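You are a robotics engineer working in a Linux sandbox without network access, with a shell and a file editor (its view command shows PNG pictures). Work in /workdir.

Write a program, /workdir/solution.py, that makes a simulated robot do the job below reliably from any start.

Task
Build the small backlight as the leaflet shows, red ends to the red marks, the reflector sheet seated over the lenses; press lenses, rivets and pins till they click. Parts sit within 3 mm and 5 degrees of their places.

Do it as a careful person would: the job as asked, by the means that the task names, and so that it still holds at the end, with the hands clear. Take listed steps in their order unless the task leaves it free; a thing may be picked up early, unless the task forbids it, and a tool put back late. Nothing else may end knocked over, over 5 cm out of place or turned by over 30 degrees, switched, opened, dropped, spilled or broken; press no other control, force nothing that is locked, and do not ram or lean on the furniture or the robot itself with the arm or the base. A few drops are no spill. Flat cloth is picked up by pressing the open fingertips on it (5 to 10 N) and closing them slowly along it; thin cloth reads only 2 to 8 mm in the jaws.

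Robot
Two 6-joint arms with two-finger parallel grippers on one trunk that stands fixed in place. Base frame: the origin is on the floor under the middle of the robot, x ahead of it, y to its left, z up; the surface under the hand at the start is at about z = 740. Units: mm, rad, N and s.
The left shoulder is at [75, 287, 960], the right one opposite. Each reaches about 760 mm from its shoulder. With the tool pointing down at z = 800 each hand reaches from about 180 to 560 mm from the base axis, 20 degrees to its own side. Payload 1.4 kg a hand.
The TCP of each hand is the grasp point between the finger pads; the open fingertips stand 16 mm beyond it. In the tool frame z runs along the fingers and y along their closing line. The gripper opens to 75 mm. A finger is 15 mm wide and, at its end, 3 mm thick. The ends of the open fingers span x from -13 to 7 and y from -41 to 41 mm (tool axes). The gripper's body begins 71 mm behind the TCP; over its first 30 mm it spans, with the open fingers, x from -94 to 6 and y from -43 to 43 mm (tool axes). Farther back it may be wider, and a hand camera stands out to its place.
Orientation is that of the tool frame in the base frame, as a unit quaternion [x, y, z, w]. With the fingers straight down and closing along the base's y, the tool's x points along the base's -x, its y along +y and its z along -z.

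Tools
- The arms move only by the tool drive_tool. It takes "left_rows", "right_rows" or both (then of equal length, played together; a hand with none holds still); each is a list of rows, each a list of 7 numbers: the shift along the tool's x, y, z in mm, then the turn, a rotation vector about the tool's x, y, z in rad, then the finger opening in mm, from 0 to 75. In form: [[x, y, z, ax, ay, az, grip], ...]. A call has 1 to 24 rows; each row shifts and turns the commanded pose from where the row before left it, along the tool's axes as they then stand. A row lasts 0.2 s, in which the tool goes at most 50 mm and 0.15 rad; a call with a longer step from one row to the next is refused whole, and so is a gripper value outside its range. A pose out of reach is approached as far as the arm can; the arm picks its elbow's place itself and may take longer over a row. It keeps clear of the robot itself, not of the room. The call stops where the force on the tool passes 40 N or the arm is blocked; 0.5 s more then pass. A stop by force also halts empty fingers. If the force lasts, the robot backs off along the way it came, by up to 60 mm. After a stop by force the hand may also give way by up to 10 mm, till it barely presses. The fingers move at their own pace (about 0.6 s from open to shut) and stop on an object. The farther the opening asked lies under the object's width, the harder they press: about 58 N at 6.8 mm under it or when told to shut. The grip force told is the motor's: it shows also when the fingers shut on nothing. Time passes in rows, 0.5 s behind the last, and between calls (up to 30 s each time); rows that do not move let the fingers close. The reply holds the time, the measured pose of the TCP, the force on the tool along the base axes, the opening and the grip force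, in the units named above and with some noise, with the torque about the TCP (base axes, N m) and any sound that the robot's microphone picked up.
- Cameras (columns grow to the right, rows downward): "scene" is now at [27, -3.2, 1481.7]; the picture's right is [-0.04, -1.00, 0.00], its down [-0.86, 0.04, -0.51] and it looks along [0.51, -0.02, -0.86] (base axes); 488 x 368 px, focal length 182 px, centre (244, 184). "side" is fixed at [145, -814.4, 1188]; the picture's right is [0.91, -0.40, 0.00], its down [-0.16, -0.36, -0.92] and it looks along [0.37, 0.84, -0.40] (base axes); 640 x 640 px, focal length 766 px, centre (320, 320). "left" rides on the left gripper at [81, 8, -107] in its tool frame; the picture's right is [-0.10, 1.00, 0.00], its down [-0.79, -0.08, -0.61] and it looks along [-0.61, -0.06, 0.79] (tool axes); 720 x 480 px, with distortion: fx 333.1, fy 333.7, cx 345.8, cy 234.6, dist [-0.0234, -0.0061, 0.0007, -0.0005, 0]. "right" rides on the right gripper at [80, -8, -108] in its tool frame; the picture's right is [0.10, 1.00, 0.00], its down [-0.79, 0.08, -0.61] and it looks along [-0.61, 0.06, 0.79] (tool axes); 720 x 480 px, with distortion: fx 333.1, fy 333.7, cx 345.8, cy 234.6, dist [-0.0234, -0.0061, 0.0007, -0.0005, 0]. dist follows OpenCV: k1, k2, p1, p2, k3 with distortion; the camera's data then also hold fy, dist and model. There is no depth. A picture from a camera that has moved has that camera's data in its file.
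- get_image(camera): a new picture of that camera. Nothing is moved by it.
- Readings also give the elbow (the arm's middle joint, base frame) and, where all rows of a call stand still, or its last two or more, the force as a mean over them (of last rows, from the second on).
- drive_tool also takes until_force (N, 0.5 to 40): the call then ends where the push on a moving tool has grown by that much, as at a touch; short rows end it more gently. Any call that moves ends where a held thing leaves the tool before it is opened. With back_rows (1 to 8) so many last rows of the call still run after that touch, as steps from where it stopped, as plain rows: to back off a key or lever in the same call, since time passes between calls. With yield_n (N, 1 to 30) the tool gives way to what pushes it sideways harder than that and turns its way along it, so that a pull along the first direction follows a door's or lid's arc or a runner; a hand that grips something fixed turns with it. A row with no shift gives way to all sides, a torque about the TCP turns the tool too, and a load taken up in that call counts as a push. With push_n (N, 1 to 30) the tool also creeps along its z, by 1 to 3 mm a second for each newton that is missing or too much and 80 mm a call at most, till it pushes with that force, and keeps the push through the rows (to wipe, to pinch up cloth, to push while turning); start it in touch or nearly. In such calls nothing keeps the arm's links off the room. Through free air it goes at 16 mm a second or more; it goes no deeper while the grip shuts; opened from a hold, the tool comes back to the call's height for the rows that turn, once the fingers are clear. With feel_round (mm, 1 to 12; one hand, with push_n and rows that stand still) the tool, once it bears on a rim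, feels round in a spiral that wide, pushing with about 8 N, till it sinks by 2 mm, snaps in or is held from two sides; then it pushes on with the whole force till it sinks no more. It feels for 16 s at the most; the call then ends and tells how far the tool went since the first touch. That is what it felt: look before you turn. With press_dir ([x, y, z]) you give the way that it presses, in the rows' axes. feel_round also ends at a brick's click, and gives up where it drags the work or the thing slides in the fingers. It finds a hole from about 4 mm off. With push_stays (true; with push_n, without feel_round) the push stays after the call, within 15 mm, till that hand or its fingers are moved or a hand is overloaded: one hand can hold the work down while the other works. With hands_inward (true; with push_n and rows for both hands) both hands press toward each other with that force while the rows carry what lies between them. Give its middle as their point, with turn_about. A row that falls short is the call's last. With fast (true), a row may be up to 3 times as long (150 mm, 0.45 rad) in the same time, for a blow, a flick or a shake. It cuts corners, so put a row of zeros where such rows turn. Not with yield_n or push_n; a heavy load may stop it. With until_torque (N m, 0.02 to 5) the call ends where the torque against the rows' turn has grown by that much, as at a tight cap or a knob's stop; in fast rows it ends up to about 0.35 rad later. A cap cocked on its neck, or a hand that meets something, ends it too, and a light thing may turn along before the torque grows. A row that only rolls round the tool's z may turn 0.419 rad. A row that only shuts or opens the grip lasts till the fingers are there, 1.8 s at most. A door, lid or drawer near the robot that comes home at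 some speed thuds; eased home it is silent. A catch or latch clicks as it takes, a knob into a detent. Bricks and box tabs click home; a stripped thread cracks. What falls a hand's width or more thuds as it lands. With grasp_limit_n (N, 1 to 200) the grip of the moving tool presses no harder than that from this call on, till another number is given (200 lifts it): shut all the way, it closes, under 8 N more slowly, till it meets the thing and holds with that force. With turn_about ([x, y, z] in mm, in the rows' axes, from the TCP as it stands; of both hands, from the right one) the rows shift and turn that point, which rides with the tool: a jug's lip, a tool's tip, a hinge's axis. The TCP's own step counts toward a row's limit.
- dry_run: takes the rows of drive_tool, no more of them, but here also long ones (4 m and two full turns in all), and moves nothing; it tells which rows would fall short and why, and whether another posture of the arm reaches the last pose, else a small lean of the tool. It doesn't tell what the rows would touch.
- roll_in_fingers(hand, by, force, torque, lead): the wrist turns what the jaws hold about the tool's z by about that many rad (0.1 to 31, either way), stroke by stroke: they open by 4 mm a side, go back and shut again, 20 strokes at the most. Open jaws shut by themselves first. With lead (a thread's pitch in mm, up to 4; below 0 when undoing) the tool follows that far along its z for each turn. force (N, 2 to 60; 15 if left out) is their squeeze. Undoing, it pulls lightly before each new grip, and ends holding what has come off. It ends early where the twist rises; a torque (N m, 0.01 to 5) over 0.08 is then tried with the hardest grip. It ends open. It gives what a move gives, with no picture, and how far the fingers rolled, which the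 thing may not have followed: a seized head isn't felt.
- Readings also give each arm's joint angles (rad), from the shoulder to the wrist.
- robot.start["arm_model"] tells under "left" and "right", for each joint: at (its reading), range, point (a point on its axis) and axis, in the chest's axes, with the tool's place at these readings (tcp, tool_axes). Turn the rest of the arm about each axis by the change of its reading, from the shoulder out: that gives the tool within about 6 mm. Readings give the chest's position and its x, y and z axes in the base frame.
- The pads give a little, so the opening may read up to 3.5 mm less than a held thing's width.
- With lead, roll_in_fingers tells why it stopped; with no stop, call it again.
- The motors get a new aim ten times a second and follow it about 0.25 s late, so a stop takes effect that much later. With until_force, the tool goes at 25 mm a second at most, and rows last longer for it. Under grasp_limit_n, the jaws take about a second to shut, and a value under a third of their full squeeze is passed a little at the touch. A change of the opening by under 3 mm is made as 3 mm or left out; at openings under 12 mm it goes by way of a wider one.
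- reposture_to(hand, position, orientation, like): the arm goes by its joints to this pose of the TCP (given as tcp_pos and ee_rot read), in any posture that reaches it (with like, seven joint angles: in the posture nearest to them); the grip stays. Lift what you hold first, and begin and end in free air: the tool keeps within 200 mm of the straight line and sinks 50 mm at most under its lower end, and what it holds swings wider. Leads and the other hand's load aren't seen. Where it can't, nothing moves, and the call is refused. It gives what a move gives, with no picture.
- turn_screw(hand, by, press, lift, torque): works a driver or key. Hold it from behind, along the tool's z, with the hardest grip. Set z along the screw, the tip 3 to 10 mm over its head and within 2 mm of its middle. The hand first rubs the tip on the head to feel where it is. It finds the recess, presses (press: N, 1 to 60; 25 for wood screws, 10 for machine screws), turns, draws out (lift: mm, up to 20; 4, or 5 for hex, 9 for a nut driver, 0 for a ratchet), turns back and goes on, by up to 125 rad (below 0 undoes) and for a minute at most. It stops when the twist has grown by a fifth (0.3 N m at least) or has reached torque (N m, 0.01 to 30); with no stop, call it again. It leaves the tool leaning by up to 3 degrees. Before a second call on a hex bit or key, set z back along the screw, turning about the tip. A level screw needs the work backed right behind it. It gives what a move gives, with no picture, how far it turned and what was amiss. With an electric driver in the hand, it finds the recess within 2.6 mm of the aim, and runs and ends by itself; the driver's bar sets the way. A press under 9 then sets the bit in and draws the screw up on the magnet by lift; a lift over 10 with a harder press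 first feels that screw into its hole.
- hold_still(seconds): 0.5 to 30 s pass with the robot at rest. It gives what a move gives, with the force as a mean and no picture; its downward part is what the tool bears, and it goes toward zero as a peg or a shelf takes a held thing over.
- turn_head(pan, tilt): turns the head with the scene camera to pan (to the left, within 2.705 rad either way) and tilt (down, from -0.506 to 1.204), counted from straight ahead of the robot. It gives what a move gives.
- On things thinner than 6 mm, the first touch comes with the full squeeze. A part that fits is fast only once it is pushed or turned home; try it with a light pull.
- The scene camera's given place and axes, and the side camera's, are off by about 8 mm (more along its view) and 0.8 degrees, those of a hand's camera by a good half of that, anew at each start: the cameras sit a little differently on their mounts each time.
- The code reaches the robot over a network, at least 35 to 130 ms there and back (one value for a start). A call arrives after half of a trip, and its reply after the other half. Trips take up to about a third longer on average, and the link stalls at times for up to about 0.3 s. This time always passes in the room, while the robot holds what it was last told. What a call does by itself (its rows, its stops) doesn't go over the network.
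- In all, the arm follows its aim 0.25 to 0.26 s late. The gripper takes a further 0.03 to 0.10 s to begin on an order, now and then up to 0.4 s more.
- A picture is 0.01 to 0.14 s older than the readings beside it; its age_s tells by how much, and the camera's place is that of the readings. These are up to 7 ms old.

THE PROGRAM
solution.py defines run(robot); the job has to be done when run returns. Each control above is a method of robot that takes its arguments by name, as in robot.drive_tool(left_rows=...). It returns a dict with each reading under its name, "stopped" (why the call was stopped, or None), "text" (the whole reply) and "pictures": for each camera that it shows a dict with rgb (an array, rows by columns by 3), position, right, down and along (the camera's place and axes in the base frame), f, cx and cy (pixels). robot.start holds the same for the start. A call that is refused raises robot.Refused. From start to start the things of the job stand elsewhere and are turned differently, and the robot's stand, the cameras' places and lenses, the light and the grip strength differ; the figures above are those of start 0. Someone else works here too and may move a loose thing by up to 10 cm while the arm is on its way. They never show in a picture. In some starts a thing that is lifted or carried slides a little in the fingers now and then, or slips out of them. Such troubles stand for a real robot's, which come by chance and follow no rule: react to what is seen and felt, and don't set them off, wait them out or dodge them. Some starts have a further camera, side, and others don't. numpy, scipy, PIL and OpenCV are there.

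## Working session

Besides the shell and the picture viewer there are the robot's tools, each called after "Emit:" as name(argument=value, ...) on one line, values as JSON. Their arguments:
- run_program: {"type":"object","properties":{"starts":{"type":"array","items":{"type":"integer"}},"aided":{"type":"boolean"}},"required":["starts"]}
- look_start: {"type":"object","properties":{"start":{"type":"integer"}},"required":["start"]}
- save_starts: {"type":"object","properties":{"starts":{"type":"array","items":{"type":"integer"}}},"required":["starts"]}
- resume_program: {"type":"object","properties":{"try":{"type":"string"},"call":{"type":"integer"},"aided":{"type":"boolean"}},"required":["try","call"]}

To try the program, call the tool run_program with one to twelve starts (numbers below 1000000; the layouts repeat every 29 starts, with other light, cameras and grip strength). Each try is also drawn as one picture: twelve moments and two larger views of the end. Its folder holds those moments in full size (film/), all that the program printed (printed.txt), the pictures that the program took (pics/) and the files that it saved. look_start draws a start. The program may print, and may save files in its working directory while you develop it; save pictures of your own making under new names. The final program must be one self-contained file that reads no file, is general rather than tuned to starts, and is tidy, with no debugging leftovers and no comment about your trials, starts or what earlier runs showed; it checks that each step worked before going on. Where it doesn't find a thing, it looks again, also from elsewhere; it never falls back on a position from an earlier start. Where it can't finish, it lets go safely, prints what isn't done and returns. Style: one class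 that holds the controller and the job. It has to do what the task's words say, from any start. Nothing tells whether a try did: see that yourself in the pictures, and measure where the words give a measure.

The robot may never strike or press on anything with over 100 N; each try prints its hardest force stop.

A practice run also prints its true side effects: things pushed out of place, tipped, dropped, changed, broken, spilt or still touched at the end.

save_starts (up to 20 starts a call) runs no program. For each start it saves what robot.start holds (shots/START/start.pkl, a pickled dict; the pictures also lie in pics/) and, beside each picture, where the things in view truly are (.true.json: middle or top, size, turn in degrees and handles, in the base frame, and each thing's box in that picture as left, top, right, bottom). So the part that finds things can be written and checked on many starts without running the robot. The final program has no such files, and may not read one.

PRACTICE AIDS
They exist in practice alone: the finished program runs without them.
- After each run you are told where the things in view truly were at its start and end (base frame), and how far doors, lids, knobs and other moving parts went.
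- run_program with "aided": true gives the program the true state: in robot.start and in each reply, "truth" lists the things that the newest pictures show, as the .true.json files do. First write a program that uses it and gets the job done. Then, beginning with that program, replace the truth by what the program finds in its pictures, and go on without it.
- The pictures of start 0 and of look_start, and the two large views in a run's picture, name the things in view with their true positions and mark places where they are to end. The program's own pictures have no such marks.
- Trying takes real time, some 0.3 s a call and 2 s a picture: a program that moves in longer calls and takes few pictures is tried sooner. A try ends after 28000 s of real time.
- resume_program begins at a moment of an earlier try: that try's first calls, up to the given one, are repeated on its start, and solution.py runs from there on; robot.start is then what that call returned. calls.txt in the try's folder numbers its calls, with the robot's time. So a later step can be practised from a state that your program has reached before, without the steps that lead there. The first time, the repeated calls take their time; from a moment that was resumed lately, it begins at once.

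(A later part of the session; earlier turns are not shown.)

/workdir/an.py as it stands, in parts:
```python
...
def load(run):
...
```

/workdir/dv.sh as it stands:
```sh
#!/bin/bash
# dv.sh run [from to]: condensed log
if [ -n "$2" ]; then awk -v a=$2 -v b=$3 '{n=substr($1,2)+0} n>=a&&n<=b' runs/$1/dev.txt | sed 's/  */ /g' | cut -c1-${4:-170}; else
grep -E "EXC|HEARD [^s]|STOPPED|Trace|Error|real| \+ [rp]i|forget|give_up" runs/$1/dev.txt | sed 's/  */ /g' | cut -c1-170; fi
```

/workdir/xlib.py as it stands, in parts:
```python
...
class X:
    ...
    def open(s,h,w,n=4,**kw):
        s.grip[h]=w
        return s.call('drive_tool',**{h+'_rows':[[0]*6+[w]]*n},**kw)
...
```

```bash
cd /workdir && cat src/40_motion* src/55_look*
```

```text
    # ---------------------------------------------------------------- motion

    def drive(self, hand, poses, still=2, pace=48, **options):
        """Sends the commanded pose along `poses`, by at most `pace` mm a row."""
        arm = self.arms[hand]
        path = [arm.command]
        for pose in poses:
            start, step = path[-1], inverse(path[-1]) @ pose
            count = int(max(length(step[:3, 3]) / pace, length(turn_of(step)) / 0.147)) + 1
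            path += [start @ part_of(step, k / count) for k in range(1, count + 1)]
        path += [path[-1]] * still
        for first in range(0, len(path) - 1, 24):
            part = path[first:first + 25]
            steps = [inverse(a) @ b for a, b in zip(part, part[1:])]
            rows = [[float(v) for v in (*step[:3, 3], *turn_of(step), arm.grip)] for step in steps]
            self.read(self.robot.drive_tool(**{hand + "_rows": rows}, **options))
            arm.command = part[-1]
            sounds = str(self.reading.get("heard"))
            if "snap" in sounds or "pop" in sounds:
                self.clicked = sounds.rfind("snap") > sounds.rfind("pop")
            if self.reading["stopped"]:
                arm.command, arm.lag = self.forward(hand, arm.joints), np.eye(4)
                raise Setback(self.reading["stopped"])

    def note_landing(self, hand):
        """The arm lands a little off its command. Most of that recurs in the next move, a little of it for good."""
        arm = self.arms[hand]
        miss = inverse(arm.command) @ self.forward(hand, arm.joints)
        arm.command, arm.lag = arm.command @ part_of(miss, 0.05), part_of(miss, 0.65)

    def set_grip(self, hand, opening, force=None):
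        self.arms[hand].grip = float(opening)
        self.drive(hand, [], still=1, **({"grasp_limit_n": force} if force else {}))

    def sweep(self, hand, start, end):
        """Postures from one to another, a row apart; a large load is carried at half the speed."""
        held = self.arms[hand].held
        probe = [self.forward(hand, q) for q in np.linspace(start, end, 7)]
        rows = max(max(length(b[:3, 3] - a[:3, 3]) / 45, length(turn_of(inverse(a) @ b)) / 0.14)
                   for a, b in zip(probe, probe[1:]))
        return list(np.linspace(start, end, int(rows * (12 if held and held.kind in MARKS else 6)) + 2)[1:])

    def evade(self, hand, joints, heights):
        """This posture, or the nearest higher or more folded one in which hand and load clear these heights."""
        arm = self.arms[hand]
        balls, pose = self.hand_balls(hand, arm.grip), self.tool_pose(hand, joints)
        if arm.held:
            load = apply(self.local_pose(arm.held), self.body(arm.held.kind))
            balls = np.vstack([balls, np.pad(load, ((0, 0), (0, 1)))])
        if self.clearance(heights, pose, balls) > 0:
            return joints
        about = shift(*pose[:3, 3]) @ turn(z=joints[0])
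        poses = about @ [shift(-back, 0, up) @ turn(y=-lean * DEG) for up, back, lean in EVASIONS] @ inverse(about) @ pose
        postures = self.joints_for(hand, poses)
        costs = EVASIONS @ [1, 1.5, 4] - 50 * np.minimum(self.clearance(heights, poses, balls), 0) + 0 * postures[:, 0]
        return joints if np.isnan(costs).all() else postures[np.nanargmin(costs)]

    def travel(self, hand, joints):
        """Goes to a posture, over the low things and round the tall ones."""
        heights = self.height_map() + 8
        start, end = self.arms[hand].joints, self.evade(hand, joints, ndimage.maximum_filter(heights, 9))
        heights = np.maximum(ndimage.maximum_filter(heights, 31), TABLE + CRUISE)
        way = [self.evade(hand, q, heights) for q in [start] + self.sweep(hand, start, end)[:-1]]
        self.drive(hand, [self.forward(hand, q) for q in way + [end] if q is not start])
        self.note_landing(hand)

    def posture_for(self, hand, pose):
        joints = self.joints_for(hand, pose)
        if np.isnan(joints).any():
            raise Setback(f"out of the {hand} arm's reach")
        return joints

    def move(self, hand, pose, still=2, push=0):
        """Commands the tool straight to a pose nearby, and the joints so far beyond it as to press down with `push`."""
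        joints = self.posture_for(hand, pose)
        levers = slopes(lambda q: apply(self.tool_pose(hand, q), FINGERTIPS), joints)[1][2]
        command = self.forward(hand, joints - push * levers / JOINT_STIFFNESS) @ inverse(self.arms[hand].lag)
        self.drive(hand, [command], still, 14)

    def go(self, hand, pose, tolerance=(0.5, 0.5, 0.5), tries=1):
        """Moves through free air, and again as long as the fingertips land too far from their place."""
        for attempt in range(tries):
            miss = apply(self.tool_pose(hand), FINGERTIPS) - apply(pose, FINGERTIPS)
            if length(miss / tolerance) < 0.85 + 0.15 * attempt:
                break
            self.move(hand, pose)
            self.note_landing(hand)

    def rise(self, hand, by):
        """Lifts the tool straight up, as far as the arm allows."""
        poses = np.array([shift(z=z) for z in np.linspace(by, 0, 8)]) @ self.tool_pose(hand)
        self.go(hand, poses[np.argmin(np.isnan(self.joints_for(hand, poses)[:, 0]))])

    def hover(self, hand, tool, above):
        """Travels to above a tool pose, high enough for the camera to look down on the spot."""
        camera = (tool @ self.arms[hand].mount)[2, 3] - apply(tool, FINGERTIPS)[2]
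        poses = np.array([shift(z=z) for z in np.linspace(max(above, 95 - camera), above, 5)]) @ tool
        self.make_room_for(hand)
        self.travel(hand, self.posture_for(hand, poses[np.argmin(np.isnan(self.joints_for(hand, poses)[:, 0]))]))

    def take_posture(self, hand, outward, reach, height, lean):
        """Goes to a pose that is given from the shoulder, with angles in degrees."""
        heading = outward * DEG * np.sign(SHOULDER[hand][1])
        place = SHOULDER[hand][:2] + reach * np.array([np.cos(heading), np.sin(heading)])
        joints = self.backward(hand, shift(*place, height) @ pointing_down(heading, lean * DEG))
        if np.abs(joints - self.arms[hand].joints).max() > 0.1:
            self.travel(hand, joints)

    def make_room_for(self, hand):
        for other in HANDS:
            if other != hand:
                self.take_posture(other, *PARKED)

    def aim_at(self, point, distance, hands=HANDS, twist=0, lean=0):
        """Brings a hand's camera to where it sees a point past fingers and rims; tells which hand."""
        walls = ndimage.maximum_filter(self.height_map(without=self.all_of(*PROFILES)), 7)
        heights, offers = np.maximum(ndimage.maximum_filter(walls, 9) + 15, TABLE + CRUISE), []
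        foot = np.r_[point[:2], self.on_map(walls, point) + 6]
        ways = np.array(list(itertools.product(range(-105, 106, 15), range(-20, 51, 5), (16, 26), (0, 40, 80))))
        for hand in hands:
            arm = self.arms[hand]
            heading = np.arctan2(*(point - SHOULDER[hand])[1::-1])
            tools = np.array([shift(*point) @ pointing_down(heading + a * DEG, b * DEG)
                              @ shift(*-apply(arm.mount @ turn(x=above * DEG), (distance + farther) * UP))
                              for a, b, above, farther in ways])
            sights = (tools @ arm.mount)[:, None, :3, 3] - foot
            rays = foot + sights / length(sights)[..., None] * np.arange(2, 90, 3)[:, None]
            hidden = np.maximum(self.on_map(walls, rays) - rays[..., 2], 0).max(1)
            costs = (self.efforts(hand, tools, arm.grip, heights) + 2 * hidden
                     + length((ways - [twist, lean, 16, 0]) / [20, 20, 10, 30]) ** 2)
            offers.append((costs.min(), hand, tools[costs.argmin()]))
        cost, hand, tool = min(offers)
        if np.isinf(cost):
            if distance > 400:
                raise Setback("no hand can look there")
            return self.aim_at(point, distance + 100, hands, twist, lean)
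        self.make_room_for(hand)
        self.travel(hand, self.joints_for(hand, tool))
        return hand

    # --------------------------------------------------------------- looking

    def track(self, view, thing, least=3):
        return self.track_outline(view, thing) if thing.kind in PROFILES else self.track_marks(view, thing, least)

    def is_landmark(self, view, thing):
        if thing.hand or (thing.seat and thing.kind in PROFILES) or not thing.examined:
            return False
        if thing.kind in MARKS:
            return True
        pixels = self.project(view, apply(self.pose_of(thing), self.body(thing.kind)))
        return self.sample(view.free, pixels).min() > 0.9 and np.ptp(pixels[:, 0]) > 15

    def look(self, hand, wanted=None, least=3):
        """Takes a picture and learns from the known things in it; notes on each whether it was seen."""
        view = self.photo(hand)
        for thing in self.things:
            thing.seen = thing is not wanted and self.is_landmark(view, thing) and self.track(view, thing)
        if wanted:
            wanted.seen = self.track(view, wanted, least)
            wanted.seen |= any(sheet.seen and sheet.parent is wanted for sheet in self.all_of("sheet"))
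        if wanted and not wanted.seen:
            covariance = self.covariance.copy()
            self.loosen(wanted, 3 * ON_THE_LEVEL)
            wanted.seen = self.track(view, wanted, max(least, 4))
            self.covariance = self.covariance if wanted.seen else covariance
        return view

    def calibrate_camera(self, hand):
        view = optics_of(self.robot.start["pictures"][hand])
        view.hand, view.opening = hand, self.arms[hand].width
        for outward in (-30, 0, -15, None):
            if self.calibrate_mount([view]):
                return
            if outward is None:
                raise Setback(f"the {hand} camera does not see its fingers")
            self.make_room_for(hand)
            self.take_posture(hand, outward, 330, 900, -10)
            view = self.photo(hand)

    def inspect(self, thing, hands=HANDS):
        """Makes sure of a thing by a look from above; tells whether that worked."""
        least = 4 if thing.seat else {"pan": 6, "board": 7, "sheet": 12}.get(thing.kind, 5)
        middle = MARKS[thing.kind][:, :3].mean(0) if thing.kind in MARKS else MIDDLE[thing.kind] * UP
        for distance, twist, lean in VIEWPOINTS:
            hand = self.aim_at(apply(self.pose_of(thing), middle), distance, hands, twist, lean)
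            self.look(hand, thing, least - (thing.examined or twist < 0))
            if thing.seen:
                break
        thing.examined = thing.seen
        return thing.seen

    def find_large(self, thing, view):
        """Finds a large thing anew, beginning with this overview."""
        for pan in (0.5, -0.2, None):
            others = [self.pose_of(other) for other in self.all_of(thing.kind) if other is not thing]
            covered = thing is self.pan and any(sheet.seat for sheet in self.all_of("sheet"))
            for pose in self.locate(view, "sheet" if covered else thing.kind):
                if all(length((pose - other)[:2, 3]) > 20 for other in others):
                    self.lay_down(thing, pose)
                    if self.inspect(thing):
                        return pose
            if pan is None:
                raise Setback(f"the {thing.kind} is not to be found")
            self.read(self.robot.turn_head(pan=pan, tilt=1.0))
            view = self.overview()

    def lay_down(self, thing, pose):
        """Notes that a large thing lies about there, on whatever is under it."""
        above = [other for other in self.things if other.kind in PROFILES or any(k is thing for k in self.chain(other))]
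        points = apply(pose, self.body(thing.kind) * [0.8, 0.6, 1])
        ground = self.on_map(self.height_map(without=above) - self.fixtures, points) + TABLE - points[:, 2]
        height = max(ground.max(), 0) * (thing.kind in HANDLING)
        self.put(thing, shift(z=0.7 * height) @ pose, np.array([20, 20, 0, 0, 0, 7]) + 0.6 * height * ANY_WAY)
        thing.examined, thing.seat = False, None

    def learn_arm(self, hand):
        """Looks at the nearest large things in several postures, which shows the filter the arm's errors."""
        things = sorted(self.all_of("pan", "board", "sheet"),
                        key=lambda thing: length(self.pose_of(thing)[:3, 3] - SHOULDER[hand]))
        for k, distance, twist, lean in ((0, 200, 50, 0), (0, 220, -50, 0), (0, 180, 0, 35), (1, 220, 0, 25)):
            self.aim_at(self.pose_of(things[k])[:3, 3], distance, [hand], twist, lean)
            self.look(hand)

    def lacking(self):
        return [kind for kind in PROFILES if len(self.all_of(kind)) < len(SEATS[kind])]

    def is_vacant(self, point, but=None):
        return all(length((apply(self.pose_of(part), MIDDLE[part.kind] * UP) - point)[:2]) > 12
                   for part in self.all_of(*PROFILES) if part is not but)

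    def sightings(self, views, around, within):
        """What looks like round parts that aren't known yet, in the first of these views and near a point."""
        view, ground = views[0], self.ground_map()
        plain = tuple(MARKS) if self.setbacks else ("board",)
        allowed = 1 - self.cover(view, [thing for thing in self.things if thing.kind not in plain], 1)
        for pixel, black in self.blobs(view, allowed):
            foot = self.foot_under(view, pixel, ground)
            sight = view.camera[:3, 3] - foot
            kinds = [kind for kind in self.lacking() if (kind == "rivet") == black]
            if kinds and length((foot - around)[:2]) < within and sight[2] > 0.25 * length(sight):
                found = self.best_posture(views, kinds, pixel, ground)
                if found.merit > 0.55 and self.is_vacant(found.middle):
                    yield found

    def examine(self, point):
        """Looks at a spot from two sides and takes note of the round parts there."""
        hand = self.aim_at(point, 210, twist=-35)
        views = [self.look(hand), self.look(self.aim_at(point, 210, [hand], twist=35))]
        for found in itertools.chain(self.sightings(views, point, 80), self.sightings(views[::-1], point, 80)):
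            part = self.add_thing(found.kind, found.pose, 3 * ON_THE_LEVEL)
            for view in views:
                self.turn_to(view)
                part.examined |= self.track_outline(view, part)
            if not part.examined:
                self.forget(part)

    def search(self, kinds):
        """Looks over the table till all parts of these kinds are known, in the second round from closer."""
        trays = self.all_of("pan", "sheet")
        inside = np.any([self.footprint(tray, 12) for tray in trays], 0)
        wanted = ndimage.minimum_filter(self.table & (self.fixtures == TABLE), 25) & (MAP_REACH < 740)
        for distance, twist in ((380, 0), (280, 30 * (-1) ** self.failures)):
            unseen, examined = wanted & ~(inside & (not self.setbacks)), []
            while unseen.any() and set(kinds) & set(self.lacking()):
                gain = ndimage.uniform_filter(unseen * 1.0, 120) * unseen / (100 + length(MAP_CELLS - self.last_loss))
                point = np.r_[MAP_CELLS.reshape(-1, 2)[gain.argmax()], TABLE]
                view = self.look(self.aim_at(point, distance, twist=twist, lean=10))
                free, covered = (self.top_view(view, image, TABLE + 8) > 0.5 for image in (view.free, self.cover(view, trays, 1)))
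                shown = ndimage.minimum_filter(free, 15) & (inside | ~covered)
                away = length(MAP_CELLS - point[:2])
                unseen = ndimage.binary_opening(unseen & ~(shown & (away < 0.7 * distance)) & (away > 60), iterations=3)
                for hint in sorted(self.sightings([view], point, 350), key=lambda hint: -hint.merit):
                    known = [self.pose_of(part)[:3, 3] for part in self.all_of(hint.kind)]
                    if hint.kind in self.lacking() and all(length((hint.middle - spot)[:2]) > 20 for spot in examined + known):
                        self.examine(hint.middle)
                        examined.append(hint.middle)

    def survey(self):
        """Finds all things of the job."""
        for hand in HANDS:
            self.calibrate_camera(hand)
            self.arms[hand].grip = 20.0
        view = self.overview()
        for kind in ("pan", "sheet", "board"):
            self.add_thing(kind, (self.locate(view, kind) + [np.eye(4)])[0], ANY_WAY)
        self.pan, sheet, board = self.things
        self.map_fixtures(view)
        rough = self.find_large(self.pan, view)
        self.head_error = shift(*(self.pose_of(self.pan) - rough)[:2, 3])
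        view.camera = self.head_error @ view.camera
        self.find_large(sheet, view)
        self.learn_arm("left")
        self.find_large(board, view)
        self.map_fixtures(view)
        for kind, places in (("strip", STRIP_RESTS), ("lens", LENS_POSTS)):
            for place in places:
                self.add_thing(kind, shift(*place), 0.3 * ON_THE_LEVEL, board).examined = True
        self.learn_arm("right")
        self.search(list(PROFILES))
```

```bash
cd /workdir && cat src/20_filter* src/35_parts* tmp/t_full.py devlib.py
```

```text
    # ---------------------------------------------------------------- filter

    def add_states(self, spread):
        index = np.arange(len(spread)) + len(self.state)
        self.state = np.pad(self.state, (0, len(spread)))
        self.covariance = np.pad(self.covariance, (0, len(spread)))
        self.covariance[index, index] = np.square(spread)
        return index

    def anchor(self, hand):
        """Starts an arm's errors off: they nearly cancel at the table in front of its shoulder."""
        index, place = self.arms[hand].index, SHOULDER[hand] + [240, 0, -180]
        joints = self.backward(hand, shift(*place) @ pointing_down(0))
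        tcp, jacobian = slopes(lambda errors: self.tool_pose(hand, joints, errors)[:3, 3], ARM_USUAL)
        cross = ARM_SPREAD[:, None] ** 2 * jacobian.T
        gain = cross @ inverse(jacobian @ cross + 2.5 ** 2 * np.eye(3))
        self.state[index] = ARM_USUAL + gain @ (place - tcp)
        self.covariance[np.ix_(index, index)] -= gain @ cross.T

    def add_thing(self, kind, pose, spread, parent=None):
        thing = Record(kind=kind, index=self.add_states(ANY_WAY).tolist(), seat=None,
                       examined=False, badly_held=False, seen=False)
        self.put(thing, pose, spread, parent)
        self.things.append(thing)
        return thing

    def forget(self, thing):
        self.things = [other for other in self.things if other is not thing]

    def put(self, thing, pose, spread, parent=None, hand=None):
        """Notes that a thing has about this pose, in the axes of what it rests on or of the hand that holds it.

        Its states are how far it is shifted and turned from there.
        """
        thing.parent, thing.hand, thing.rest = parent, hand, pose
        self.state[thing.index] = 0
        self.covariance[thing.index, :] = self.covariance[:, thing.index] = 0
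        self.loosen(thing, spread)

    def loosen(self, thing, spread):
        """Makes a thing's pose less sure; turns count by how far they take its ends."""
        lever = 150 if thing.kind in MARKS else 20
        self.covariance[thing.index, thing.index] += np.r_[spread[:3], np.minimum(spread[3:] / lever, 0.15)] ** 2

    def local_pose(self, thing, state=None):
        offsets = (self.state if state is None else state)[thing.index]
        pivot = FINGERTIPS if thing.hand else thing.rest[:3, 3]
        return shift(*pivot + offsets[:3]) @ turn(*offsets[3:]) @ shift(*-pivot) @ thing.rest

    def pose_of(self, thing, state=None):
        if thing is None:
            return np.eye(4)
        under = self.tool_pose(thing.hand) if thing.hand else self.pose_of(thing.parent, state)
        return under @ self.local_pose(thing, state)

    def chain(self, thing):
        """A thing and all that it rests on."""
        return [] if thing is None else [thing, *self.chain(thing.parent)]

    def all_of(self, *kinds):
        return [thing for thing in self.things if thing.kind in kinds]

    def turn_to(self, view):
        """Readies the filter for a picture: the joints come to rest elsewhere in their play after each move."""
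        arm = self.arms[view.hand]
        moved = np.abs(view.joints - arm.seen_at).max()
        keep = 0.95 if moved < 4e-4 else 0.6 * np.exp(-moved / 0.1)
        index = arm.index[PLAY]
        self.state[index] *= keep
        self.covariance[index, :] *= keep
        self.covariance[:, index] *= keep
        self.covariance[index, index] += (1 - keep ** 2) * ARM_SPREAD[PLAY] ** 2
        self.covariance[arm.index, arm.index] += (0.004 * ARM_SPREAD) ** 2
        arm.seen_at = view.joints
        self.place_camera(view)

    def expectation(self, view, thing, points, at=None):
        """Pixels at which points of a thing should show, their Jacobian, and the states that it is over."""
        arm = self.arms[view.hand]
        index = np.concatenate([link.index for link in self.chain(thing) + [arm] * (not thing.hand)])
        state = (self.state if at is None else at).copy()

        def pixels(values):
            state[index] = values
            if thing.hand:
                in_tool = self.local_pose(thing, state)
            else:
                in_tool = inverse(self.tool_pose(view.hand, view.joints, state[arm.index])) @ self.pose_of(thing, state)
            return self.project(view, apply(in_tool, points), arm.mount).ravel()

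        return *slopes(pixels, state[index]), index

    def forecast(self, view, thing, points):
        """Pixels at which points of a thing should show, and their covariance."""
        expected, jacobian, index = self.expectation(view, thing, points)
        return expected, jacobian @ self.covariance[np.ix_(index, index)] @ jacobian.T

    def absorb(self, view, thing, points, pixels, noise, normals=None):
        """Iterated Kalman update with points of a thing that were seen at these pixels.

        Points of an outline count only along its normals.
        """
        axes = np.tile(np.eye(2), (len(points), 1, 1)) if normals is None else normals[:, None]
        shared = 0 if normals is None else 0.5 ** 2
        state, weights, measure = self.state, np.ones(len(points)), block_diag(*axes)
        for _ in range(3):
            expected, jacobian, index = self.expectation(view, thing, points, state)
            jacobian = measure @ jacobian
            gap = measure @ (np.ravel(pixels) - expected) + jacobian @ (state - self.state)[index]
            cross = self.covariance[:, index] @ jacobian.T
            scatter = np.diag(np.repeat(noise ** 2 / weights, axes.shape[1])) + shared
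            gain = cross @ inverse(jacobian @ cross[index] + scatter)
            state = self.state + gain @ gap
            left = length((gap - jacobian @ (state - self.state)[index]).reshape(len(points), -1))
            weights = 1 / (1 + (left / (2 * noise)) ** 2)
        self.state = state
        self.covariance = self.covariance - gain @ cross.T
        self.covariance = (self.covariance + self.covariance.T) / 2
        self.place_camera(view)
        return left

    def place_camera(self, view):
        view.camera = self.tool_pose(view.hand, view.joints) @ self.arms[view.hand].mount

    @staticmethod
    def associate(expected, covariance, candidates):
        """Picks for as many marks as possible a candidate pixel, so that all agree with each other."""
        best, best_score = {}, 0.0
        for first, options in enumerate(candidates):
            for pixel in options:
                mean, spread, chosen, score = expected.copy(), covariance.copy(), {}, 0.0
                offers = [(first, pixel)]
                while offers:
                    costs = []
                    for mark, offer in offers:
                        rows = slice(2 * mark, 2 * mark + 2)
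                        gap = offer - mean[rows]
                        costs.append(gap @ np.linalg.solve(spread[rows, rows], gap))
                    if min(costs) > 14:
                        break
                    mark, offer = offers[int(np.argmin(costs))]
                    rows = slice(2 * mark, 2 * mark + 2)
                    gain = spread[:, rows] @ np.linalg.inv(spread[rows, rows])
                    mean = mean + gain @ (offer - mean[rows])
                    spread = spread - gain @ spread[rows, :]
                    if not chosen:
                        offers = [(m, o) for m, some in enumerate(candidates) for o in some]
                        costs = [min(costs)] * len(offers)
                    chosen[mark] = offer
                    score += 1 - min(costs) / 20
                    offers = [o for o, cost in zip(offers, costs) if o[0] != mark and cost < 40]
                if score > best_score:
                    best, best_score = chosen, score
            if len(best) >= max(4, 0.8 * sum(len(some) > 0 for some in candidates)) and first > 3:
                break
        return best

    # ------------------------------------------------- seeing the round parts

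    def outline(self, view, kind, pose):
        """Points along a round part's outline in this view (in its axes), and its outward normals there."""
        angles = np.arange(28) * 2 * np.pi / 28
        rings = np.array([np.c_[r * np.cos(angles), r * np.sin(angles), z + 0 * angles] for r, z in PROFILES[kind]])
        pixels = self.project(view, apply(pose, rings))
        pieces = []
        for k in range(len(rings) - 1):
            solid, flat = np.vstack(rings[k:k + 2]), np.vstack(pixels[k:k + 2])
            hull = cv2.convexHull(flat.astype(np.float32), returnPoints=False)[:, 0]
            hull = np.r_[hull, hull[0]]
            sides = np.diff(flat[hull], axis=0)
            normals = sides[:, ::-1] * [1, -1] / np.maximum(length(sides), 1e-6)[:, None]
            way = np.r_[0, np.cumsum(length(sides))]
            stops = np.arange(0.5, way[-1], max(1.0, np.ptp(pixels, axis=(0, 1)).sum() / 45))
            pieces.append(Record(points=np.array([np.interp(stops, way, c) for c in solid[hull].T]).T,
                                 normals=normals[np.searchsorted(way, stops) - 1],
                                 walls=normals, limits=(normals * flat[hull[:-1]]).sum(1)))
        points = np.vstack([piece.points for piece in pieces])
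        flat = self.project(view, apply(pose, points))
        shown = np.all([(flat @ piece.walls.T - piece.limits).max(1) > -0.15 for piece in pieces], 0)
        shown &= ~np.any(np.tril((length(flat[:, None] - flat) < 0.7) & shown, -1), 1)
        return points[shown], np.vstack([piece.normals for piece in pieces])[shown]

    @staticmethod
    def edge_tensor(view):
        """For each pixel, how clear an edge it lies on, as a vector at twice the edge's angle."""
        if view.edges is None:
            shade = cv2.GaussianBlur(np.log(view.rgb + 25), (0, 0), 0.9)
            across, down = (cv2.Sobel(shade, -1, *order, scale=1 / 8) for order in ((1, 0), (0, 1)))
            tensor = np.dstack([(across * across - down * down).sum(2), 2 * (across * down).sum(2)])
            size = length(tensor) + 1e-9
            view.edges = tensor * (view.free * np.tanh(np.sqrt(size) / 0.12) / size)[..., None]
        return view.edges

    def search_outline(self, view, kind, pose, reach):
        """The shift in the picture (up to `reach` pixels) at which the outline fits best, and how well (0 to 1)."""
        points, normals = self.outline(view, kind, pose)
        pixels = self.project(view, apply(pose, points))
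        span = np.arange(-int(reach), int(reach) + 1)
        shifts = np.stack(np.meshgrid(span, span), -1).reshape(-1, 2)
        doubled = np.c_[normals[:, 0] ** 2 - normals[:, 1] ** 2, 2 * normals.prod(1)]
        moved = shifts[:, None] + pixels
        shown = np.maximum(self.sample(view.free, moved).sum(1), 0.7 * len(points))
        merit = (self.sample(self.edge_tensor(view), moved) * doubled).sum((1, 2)) / shown
        return shifts[merit.argmax()], merit.max()

    def fit_outline(self, view, kind, pose, reach):
        """The points of an outline that lie on edges near its expected place, and their share of it."""
        points, normals = self.outline(view, kind, pose)
        pixels = self.project(view, apply(pose, points)) + self.search_outline(view, kind, pose, reach)[0]
        shade = np.sqrt(view.rgb + 4)
        for tolerance in (1.0, 0.5):
            offsets, steps = self.steps_across(shade, pixels, normals, 2)
            gaps, strength = self.nearest_peaks(offsets, length(steps))
            found = pixels + gaps[:, None] * normals
            shown = np.minimum(self.sample(view.free, pixels + normals), self.sample(view.free, pixels - normals)) > 0.9
            weights = shown * np.minimum(strength / 0.5, 1) ** 2 / (1 + (gaps / tolerance) ** 2)
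            rows = np.c_[normals, np.ones(len(normals))]
            step = np.linalg.solve(rows.T * weights @ rows + np.diag([0.1, 0.1, 2]), rows.T * weights @ gaps)
            pixels = pixels + step[:2]
        fitting = shown & (strength > 0.15) & (np.abs(gaps - rows @ step) < 0.8)
        return Record(points=points[fitting], pixels=found[fitting], normals=normals[fitting],
                      share=fitting.sum() / max(shown.sum(), 0.4 * len(shown)))

    def track_outline(self, view, thing):
        """Looks for a round part where it is expected and learns from it; tells whether it is there."""
        spread = np.sqrt(np.diag(self.forecast(view, thing, [MIDDLE[thing.kind] * UP])[1]).max())
        fit = self.fit_outline(view, thing.kind, self.pose_of(thing), np.clip(4 * spread, 5, 30))
        if fit.share > 0.6:
            self.absorb(view, thing, fit.points, fit.pixels, 0.2 * np.sqrt(len(fit.points)), fit.normals)
        return fit.share > 0.6

_run=run
def run(robot):
    global MOST_FAILURES
    MOST_FAILURES=4
    r=Spy(robot); trace(r,NAMES)
    f=BacklightBuilder.fit_one
    def fit_one(b,kind):
        try: f(b,kind)
        except Setback as e:
            if 'to be found' in str(e): raise KeyboardInterrupt
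            raise
    BacklightBuilder.fit_one=fit_one
    try: _run(r)
    except KeyboardInterrupt: print('dev stop')
    except Exception: r.say(traceback.format_exc()); print(traceback.format_exc())
    r.save()
import zlib, pickle, time, traceback, copy
np.set_printoptions(precision=2,suppress=True,linewidth=200)
class Spy:
    limit=2700
    def __init__(s,robot):
        s.r=robot; s.start=robot.start; s.Refused=robot.Refused; s.log=[('start',None,robot.start,None)]; s.b=None; s.f=open('dev.txt','w'); s.t0=time.time(); s.t=0; s.depth=0; s.truth=robot.start.get('truth')
        s.stream=open('log.pkl','wb'); pickle.dump(s.log[0],s.stream)
    def say(s,*a): print(f'[{len(s.log)-1} {s.t:.0f}s]'+' '*s.depth,*a,file=s.f,flush=True)
    def __getattr__(s,name):
        def call(**k):
            if time.time()-s.t0>s.limit: raise KeyboardInterrupt
            o=getattr(s.r,name)(**k)
            st=None
            if name=='get_image' and s.b is not None: st=zlib.compress(pickle.dumps({a:v for a,v in s.b.__dict__.items() if a not in('robot','views','reading') and not callable(v)}),1)
            oo=dict(o); oo['pictures']={c:{**p,'rgb':cv2.imencode('.png',p['rgb'],[cv2.IMWRITE_PNG_COMPRESSION,1])[1]} for c,p in o.get('pictures',{}).items()}
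            s.t=o.get('time_s',s.t)
            if name=='get_image': s.truth=o.get('truth')
            if o.get('heard'): s.say('HEARD',o['heard'])
            if o.get('stopped'): s.say('STOPPED',o['stopped'])
            s.log.append(None); pickle.dump((name,k,oo,st),s.stream); s.stream.flush(); return o
        return call
    def save(s):
        s.say('real',round(time.time()-s.t0),'cpu',round(time.process_time()))
def load_log(run):
    f=open(f'/workdir/runs/{run}/log.pkl','rb'); L=[]
    try:
        while 1: L.append(pickle.load(f))
    except Exception: pass
    return L[0] if isinstance(L[0],list) else L
def restore(r,run,i):
    L=load_log(run)
    while L[i][3] is None: i-=1
    b=r.b=BacklightBuilder.__new__(BacklightBuilder); b.__dict__.update(pickle.loads(zlib.decompress(L[i][3]))); b.robot=r; b.read(r.hold_still(seconds=.5))
    for h in HANDS: b.arms[h].command=b.forward(h,b.arms[h].joints); b.arms[h].lag=np.eye(4)
    return b
def brief(b,a):
    if isinstance(a,Record):
        if hasattr(a,'rest'): P=b.pose_of(a); return f'{a.kind}#{a.index[0]//6}{P[:3,3].round(1)}y{np.degrees(np.arctan2(P[1,0],P[0,0])):.0f}t{np.degrees(np.arccos(min(1,P[2,2]))):.0f}'
        if hasattr(a,'grasp'): return f'{a.hand} {brief(b,a.part)} cost{a.cost:.1f} lean{np.degrees(np.arccos(-a.grasp[2,2])):.0f} -> {a.stop.seat or a.end[:3,3].round()}'
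        return 'rec'
    if isinstance(a,np.ndarray): return str(a[:3,3].round(1) if a.shape==(4,4) else a.round(1))
    return '' if callable(a) else str(a)
def trace(r,names):
    for n in names:
        def mk(n,f):
            def g(b,*a,**k):
                r.b=b; r.say(n,*[brief(b,x) for x in a]); r.depth+=1
                try: return f(b,*a,**k)
                except Exception as e:
                    if not hasattr(e,'told'): e.told=1; r.say('EXC',repr(e))
                    raise
                finally: r.depth-=1
            return g
        if hasattr(BacklightBuilder,n): setattr(BacklightBuilder,n,mk(n,getattr(BacklightBuilder,n)))
    B=BacklightBuilder
    def wrapm(n,after,before=lambda *a,**k:None):
        f=getattr(B,n)
        def g(b,*a,**k):
            c=before(b,*a,**k); o=f(b,*a,**k); after(b,o,c,*a,**k); return o
        setattr(B,n,g)
    wrapm('add_thing',lambda b,o,c,*a,**k:r.say('+',brief(b,o)))
    seen=[]
    wrapm('absorb',lambda b,o,c,v,t,p,*a,**k:seen.append(f'{t.kind}#{t.index[0]//6}:{len(p)}/{np.median(o):.2f}/d{length((inverse(b.tool_pose(v.hand))@b.pose_of(t)-c)[:3,3]):.1f}'),lambda b,v,t,*a,**k:inverse(b.tool_pose(v.hand))@b.pose_of(t))
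    def looked(b,o,c,hand,wanted=None,*a,**k): r.say('look',hand,wanted and (wanted.kind,bool(wanted.seen)) or '',*seen); seen.clear()
    wrapm('look',looked)
    def loaded(b,o,c,v): h=b.arms[v.hand]; r.say('load w',h.width,b.state[h.held.index]*[1,1,1,57,57,57],*seen); seen.clear()
    wrapm('check_load',loaded)
    def moved(b,o,c,hand,pose,*a,**k): r.say('  mv',apply(pose,FINGERTIPS).round(1),'miss',(apply(b.tool_pose(hand),FINGERTIPS)-apply(pose,FINGERTIPS)).round(1),'F',b.arms[hand].force,'w',b.arms[hand].width)
    wrapm('move',moved)
    wrapm('set_grip',lambda b,o,c,hand,*a,**k:r.say('  grip',a,b.arms[hand].width,apply(b.tool_pose(hand),FINGERTIPS).round(1)))
NAMES='survey calibrate_camera inspect find_large learn_arm search examine pick deliver press_home let_go check_seat withdraw take_stock fit_one forget give_up count_seated'.split()
```

```bash
cd /workdir && cat tmp/pl.py; head -c 1500 tmp/layouts.txt; ./dv.sh 015_start36 460 500 200
```

```text
import sys,time,json,glob; sys.path.insert(0,'/workdir')
from rp import *
def layout(k):
    T={}
    for f in glob.glob(f'/workdir/shots/{k}/pics/*.true.json'):
        for t in json.load(open(f))['things']: T.setdefault(t['name'].split()[-1],set()).add((*t['centre'],t['yaw']))
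    b=BacklightBuilder(Record(start=pickle.load(open(f'/workdir/shots/{k}/start.pkl','rb'))))
    (x,y,z,a),=T['pan']; b.pan=b.add_thing('pan',shift(x,y,TABLE)@turn(z=a*DEG),ANY_WAY)
    (x,y,z,a),=T['sheet']; b.add_thing('sheet',shift(x,y,TABLE)@turn(z=a*DEG),ANY_WAY)
    x,y,z,a=max(T['strip'],key=lambda t:t[1]); board=b.add_thing('board',shift(x,y,TABLE)@turn(z=a*DEG)@shift(y=-82),ANY_WAY)
    b.table=(MAP_CELLS[...,0]>x-205)&(MAP_CELLS[...,1]>y-335)&(MAP_CELLS[...,1]<y+830)
    for kind,P in (('strip',STRIP_RESTS),('lens',LENS_POSTS)):
        for p in P: b.add_thing(kind,shift(*p),ANY_WAY,board)
    for x,y,z,a in T['rivet']: b.add_thing('rivet',shift(x,y,max(z-9,TABLE)),ANY_WAY)
    return b
if __name__=='__main__':
  for k in map(int,sys.argv[1:]):
    b=layout(k); t0=time.time(); s=f'{k}:'
    for kind in list(HANDLING)[:4]:
        s+=' |'
        while b.free_seats(kind):
            seat,part=b.next_pair(kind); s+=' '
            for _ in range(4):
                c=b.plan(part,seat); s+=f'{c.hand[0]}{c.cost:.0f}/{np.degrees(np.arccos(-c.grasp[2,2])):.0f}'+'>'*(not c.stop.seat)
                b.put(part,c.end,ANY_WAY,c.stop.parent); part.seat=c.stop.seat
                if part.seat: break
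    print(s,round(time.time()-t0),flush=True)
0 ['scene', 'right', 'left', 'side'] [-0.1, 0.2, 960.0]
     clip-on lens [([310, -230, 765], -90), ([436, -280, 765], -90), 8]
     push rivet [([641, 73, 749], -132), ([682, -120, 749], 154), ([341, -365, 749], 163), ([756, -175, 749], -159)]
     short backlight strip [([455, -123, 765], 0), ([455, -173, 765], 0)]
     small backlight pan [([487, 126, 759], -87)]
     small reflector sheet [([473, 517, 753], 159)]
1 ['scene', 'right', 'left', 'side'] [0.2, 0.0, 960.1]
     clip-on lens [([302, -103, 765], -90), ([428, -153, 765], -90), 8]
     push rivet [([650, 83, 749], -95), ([616, -313, 749], 56), ([607, 245, 749], -161), ([640, 146, 749], 34)]
     short backlight strip [([447, 4, 765], 0), ([447, -46, 765], 0)]
     small backlight pan [([468, 233, 759], -89)]
     small reflector sheet [([466, 597, 753], -170)]
2 ['scene', 'right', 'left', 'side'] [-0.0, -0.0, 960.1]
     clip-on lens [([320, -283, 765], -91), ([446, -335, 765], -91), 8]
     push rivet [([721, -308, 749], -89), ([674, -403, 749], 33), ([762, -208, 749], 161), ([625, -414, 747], 17)]
     short backlight strip [([466, -178, 765], -1), ([466, -228, 765], -1)]
     small backlight pan [([488, 88, 759], 77)]
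     small reflector sheet [([436, 425, 753], 180)]
3 ['scene', 'right', 'left', 'side'] [-0.1, -0.1, 960.0]
     clip-on lens [([360, -230, 765], -90), ([486, -280, 765], -90), 8]
     push rivet [([630, -363, 749], -46), ([354, -14, 749], -8), ([705, -311, 749], -113), ([724, 181, 749], 165)]
   [460 651s] look left 
[460 651s] load w 12.4 [-1.43 -0.06 -0.14 0.15 -1.88 -0.18] rivet#24:32/0.27/d0.7
[460 651s] press_home left 
[461 653s] mv [468.6 218.2 770. ] miss [ 0. -0. 0.5] F [-1.21 0.5 0.85] w 12.4
[462 654s] mv [468.6 218.2 766. ] miss [ 0.6 0.3 -0. ] F [-1.71 0.06 1.87] w 12.4
[463 655s] mv [468.6 218.2 766. ] miss [ 0.3 0.1 -0.1] F [ 0.23 -0.04 -0.31] w 12.4
[464 656s] mv [468.6 218.2 761. ] miss [-0. 0.1 1. ] F [-0.5 0.7 2.5] w 12.4
[465 657s] mv [468.6 218.2 756. ] miss [0.4 0.2 2.2] F [-3.5 0.6 5. ] w 12.4
[466 658s] mv [468.6 218.2 756. ] miss [-0.2 0.9 0.1] F [-6. 0. 15.9] w 12.4
[466 659s] HEARD snap
[467 659s] mv [468.6 218.2 756. ] miss [-1. 1.2 -1.1] F [-6.8 0.9 17.3] w 12.4
[468 660s] mv [468.6 218.2 756. ] miss [0.4 0.5 0.9] F [-5.4 0.4 6.9] w 12.4
[468 660s] let_go left [ 70. -59. 3.5] pan#9[522.9 288.9 740. ]y-89t0
[469 661s] grip (24,) 24.5 [468.7 218.2 756.4]
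[470 663s] mv [468.7 218.2 791.4] miss [-0.9 0.2 -1.2] F [-0.16 0.35 -1.72] w 24.5
[470 663s] fit_one rivet
[470 663s] pick right rivet#26[ 762.4 -114. 740. ]y1t0 cost19.5 lean58 -> [385. 271. 740.]
[474 674s] look right ('rivet', True) rivet#26:77/0.73/d2.9
[475 676s] mv [ 764.4 -110.5 757.7] miss [-1. 0.5 0.9] F [-6.85 -0.97 1.74] w 25.9
[476 676s] look right ('rivet', True) rivet#26:80/0.74/d3.0
[477 678s] mv [ 764.4 -110.5 755.2] miss [1.2 1. 0.9] F [-4.51 -0.76 1.35] w 25.9
[478 679s] mv [ 764.4 -110.5 755.2] miss [ 1.1 -0. -0.2] F [-5.34 -0.78 1.29] w 25.9
[479 680s] mv [ 764.4 -110.5 755.2] miss [-0.4 0.1 -1.2] F [ 3.71 1.07 -0.63] w 25.9
[480 681s] mv [ 764.4 -110.5 755.2] miss [-0.3 0.9 -1. ] F [ 4.07 1.12 -1.84] w 25.9
[481 682s] mv [ 764.4 -110.5 755.2] miss [0.3 0.1 0.1] F [-3.23 -0.84 0.44] w 25.9
[482 683s] grip (0, 50) 0.0 [ 765.2 -110.3 756.6]
[483 684s] grip (26,) 25.9 [ 763.5 -111. 753.7]
[483 684s] EXC RuntimeError('the rivet did not come into the jaws')
[483 684s] withdraw
[484 686s] mv [ 763.5 -111. 788.7] miss [ 0.9 0.3 -1.9] F [ 0.64 0.51 -1.32] w 25.9
[484 686s] forget rivet#26[ 762.7 -114.1 740. ]y3t0
[484 686s] take_stock
[487 692s] inspect pan#9[522.9 288.9 740. ]y-89t0
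[489 697s] look left ('pan', True) sheet#10:16/0.16/d0.6 pan#9:8/0.22/d0.2
[489 697s] fit_one rivet
[489 697s] search ['rivet']
[492 706s] look right board#11:4/0.06/d0.5
[492 706s] examine [ 773.5 -123.1 748.3]
[494 709s] look right 
[496 711s] look right board#11:3/0.06/d1.8
[496 711s] + rivet#30[ 762.8 -112.6 747. ]y-30t90
[496 711s] EXC RuntimeError('no hand can bring a rivet to its place')
[496 711s] withdraw
[496 711s] take_stock
[498 720s] inspect pan#9[522.7 289. 740. ]y-89t0
[500 725s] look left ('pan', True) rivet#30:69/0.52/d0.3 rivet#30:70/0.49/d1.2 sheet#10:17/0.16/d0.6 pan#9:8/0.29/d0.2
[500 725s] fit_one rivet
[500 725s] EXC RuntimeError('no hand can bring a rivet to its place')
[500 725s] withdraw
[500 725s] take_stock
```

```bash
cd /workdir && cat > tmp/far.py <<'E'
import json,glob,numpy as np
for k in range(29):
    T=set()
    for f in glob.glob(f'/workdir/shots/{k}/pics/*.true.json'):
        for t in json.load(open(f))['things']:
            if t['name'].split()[-1] in('rivet','pin'): T.add((t['name'].split()[-1],*t['centre'],t['yaw']))
    o=[(n,x,y,z,round(min(np.hypot(x-60,y-300),np.hypot(x-60,y+300)))) for n,x,y,z,a in T]
    print(k,[t for t in o if t[-1]>670 or t[3]<749 or t[0]=='pin'])
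E
python3 tmp/far.py; cat src/10_kin*
```

```text
0 [('rivet', 756.0, -175.0, 749.0, 707)]
1 []
2 [('rivet', 762.0, -208.0, 749.0, 708), ('rivet', 625.0, -414.0, 747.0, 576)]
3 [('rivet', 724.0, 181.0, 749.0, 675)]
4 [('rivet', 767.0, -123.0, 749.0, 729)]
5 []
6 []
7 [('rivet', 762.0, -115.0, 749.0, 726)]
8 []
9 []
10 []
11 [('rivet', 751.0, -142.0, 749.0, 709)]
12 []
13 []
14 []
15 [('rivet', 762.0, -329.0, 749.0, 703)]
16 [('rivet', 762.0, -349.0, 749.0, 704)]
17 []
18 [('rivet', 731.0, -179.0, 749.0, 682)]
19 [('rivet', 729.0, -167.0, 749.0, 682)]
20 []
21 [('rivet', 754.0, -107.0, 749.0, 720)]
22 [('rivet', 715.0, -166.0, 747.0, 669)]
23 []
24 []
25 [('rivet', 772.0, -183.0, 749.0, 722)]
26 [('rivet', 752.0, -277.0, 749.0, 692)]
27 []
28 [('rivet', 564.0, -249.0, 747.0, 507)]
    # ------------------------------------------------------------ kinematics

    @staticmethod
    def forward(hand, joints):
        pose = shift(*SHOULDER[hand])
        for axis, angle, link in zip(JOINT_AXES, joints, LINKS):
            pose[:3, :3] = pose[:3, :3] @ cv2.Rodrigues(axis * angle)[0]
            pose[:3, 3] += pose[:3, :3] @ link
        pose[:3, [0, 2]] *= -1
        return pose

    @staticmethod
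    def backward(hand, poses):
        """The joint angles for one or many tool poses; NaN where the arm is too short."""
        across, closing, along, tcp = np.moveaxis(poses[..., :3, :], -1, 0)
        x, y, z = np.moveaxis(tcp + LINKS[5, 2] * along + LINKS[5, 0] * across - SHOULDER[hand], -1, 0)
        swing = np.arctan2(y, x)

        def aside(axis):
            return axis[..., 1] * np.cos(swing) - axis[..., 0] * np.sin(swing)

        pitch = np.arctan2(-along[..., 0] * np.cos(swing) - along[..., 1] * np.sin(swing), -along[..., 2])
        out = np.hypot(x, y) - LINKS[0, 0] - LINKS[3, 2] * np.sin(pitch)
        up = z - LINKS[3, 2] * np.cos(pitch)
        upper, fore = length(LINKS[1:3])
        cosine = (out ** 2 + up ** 2 - upper ** 2 - fore ** 2) / (2 * upper * fore)
        bend = np.arccos(np.where(np.abs(cosine) <= 1, cosine, np.nan))
        shoulder = np.arctan2(out, up) - np.arctan2(fore * np.sin(bend), upper + fore * cosine)
        elbow = bend - np.arctan2(LINKS[2, 0], LINKS[2, 2])
        return np.stack([swing, shoulder, elbow, pitch - shoulder - elbow, np.arcsin(np.clip(-aside(along), -1, 1)),
                         np.arctan2(aside(across), aside(closing))], -1)

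    @staticmethod
    def joint_errors(joints, errors):
        upper, fore, hand = np.moveaxis(np.cumsum(joints[..., 1:4], -1), -1, 0)
        sag = np.zeros(joints.shape)
        sag[..., 1:5] = np.stack([np.sin(upper), np.cos(fore), -np.sin(hand), -np.sin(joints[..., 4])], -1)
        return errors[6:12] + sag * np.pad(errors[12:16], 1) + errors[PLAY]

    @staticmethod
    def end_errors(hand, errors):
        foot = shift(*(SHOULDER[hand] + errors[3:6])) @ turn(*errors[:3]) @ shift(*-SHOULDER[hand])
        return foot, shift(*errors[19:22]) @ turn(*errors[16:19])

    def tool_pose(self, hand, joints=None, errors=None):
        """Where the tool truly is at these joint readings, as far as known."""
        joints = self.arms[hand].joints if joints is None else joints
        errors = self.state[self.arms[hand].index] if errors is None else errors
        foot, tool = self.end_errors(hand, errors)
        return foot @ self.forward(hand, joints + self.joint_errors(joints, errors)) @ tool

    def joints_for(self, hand, poses):
        """The joint readings at which the tool truly has these poses; NaN out of reach."""
        errors = self.state[self.arms[hand].index]
        foot, tool = self.end_errors(hand, errors)
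        true = self.backward(hand, inverse(foot) @ poses @ inverse(tool))
        joints = true - self.joint_errors(true - errors[6:12], errors)
        return np.where(np.all((joints > JOINT_LOW) & (joints < JOINT_HIGH), -1, keepdims=True), joints, np.nan)
```

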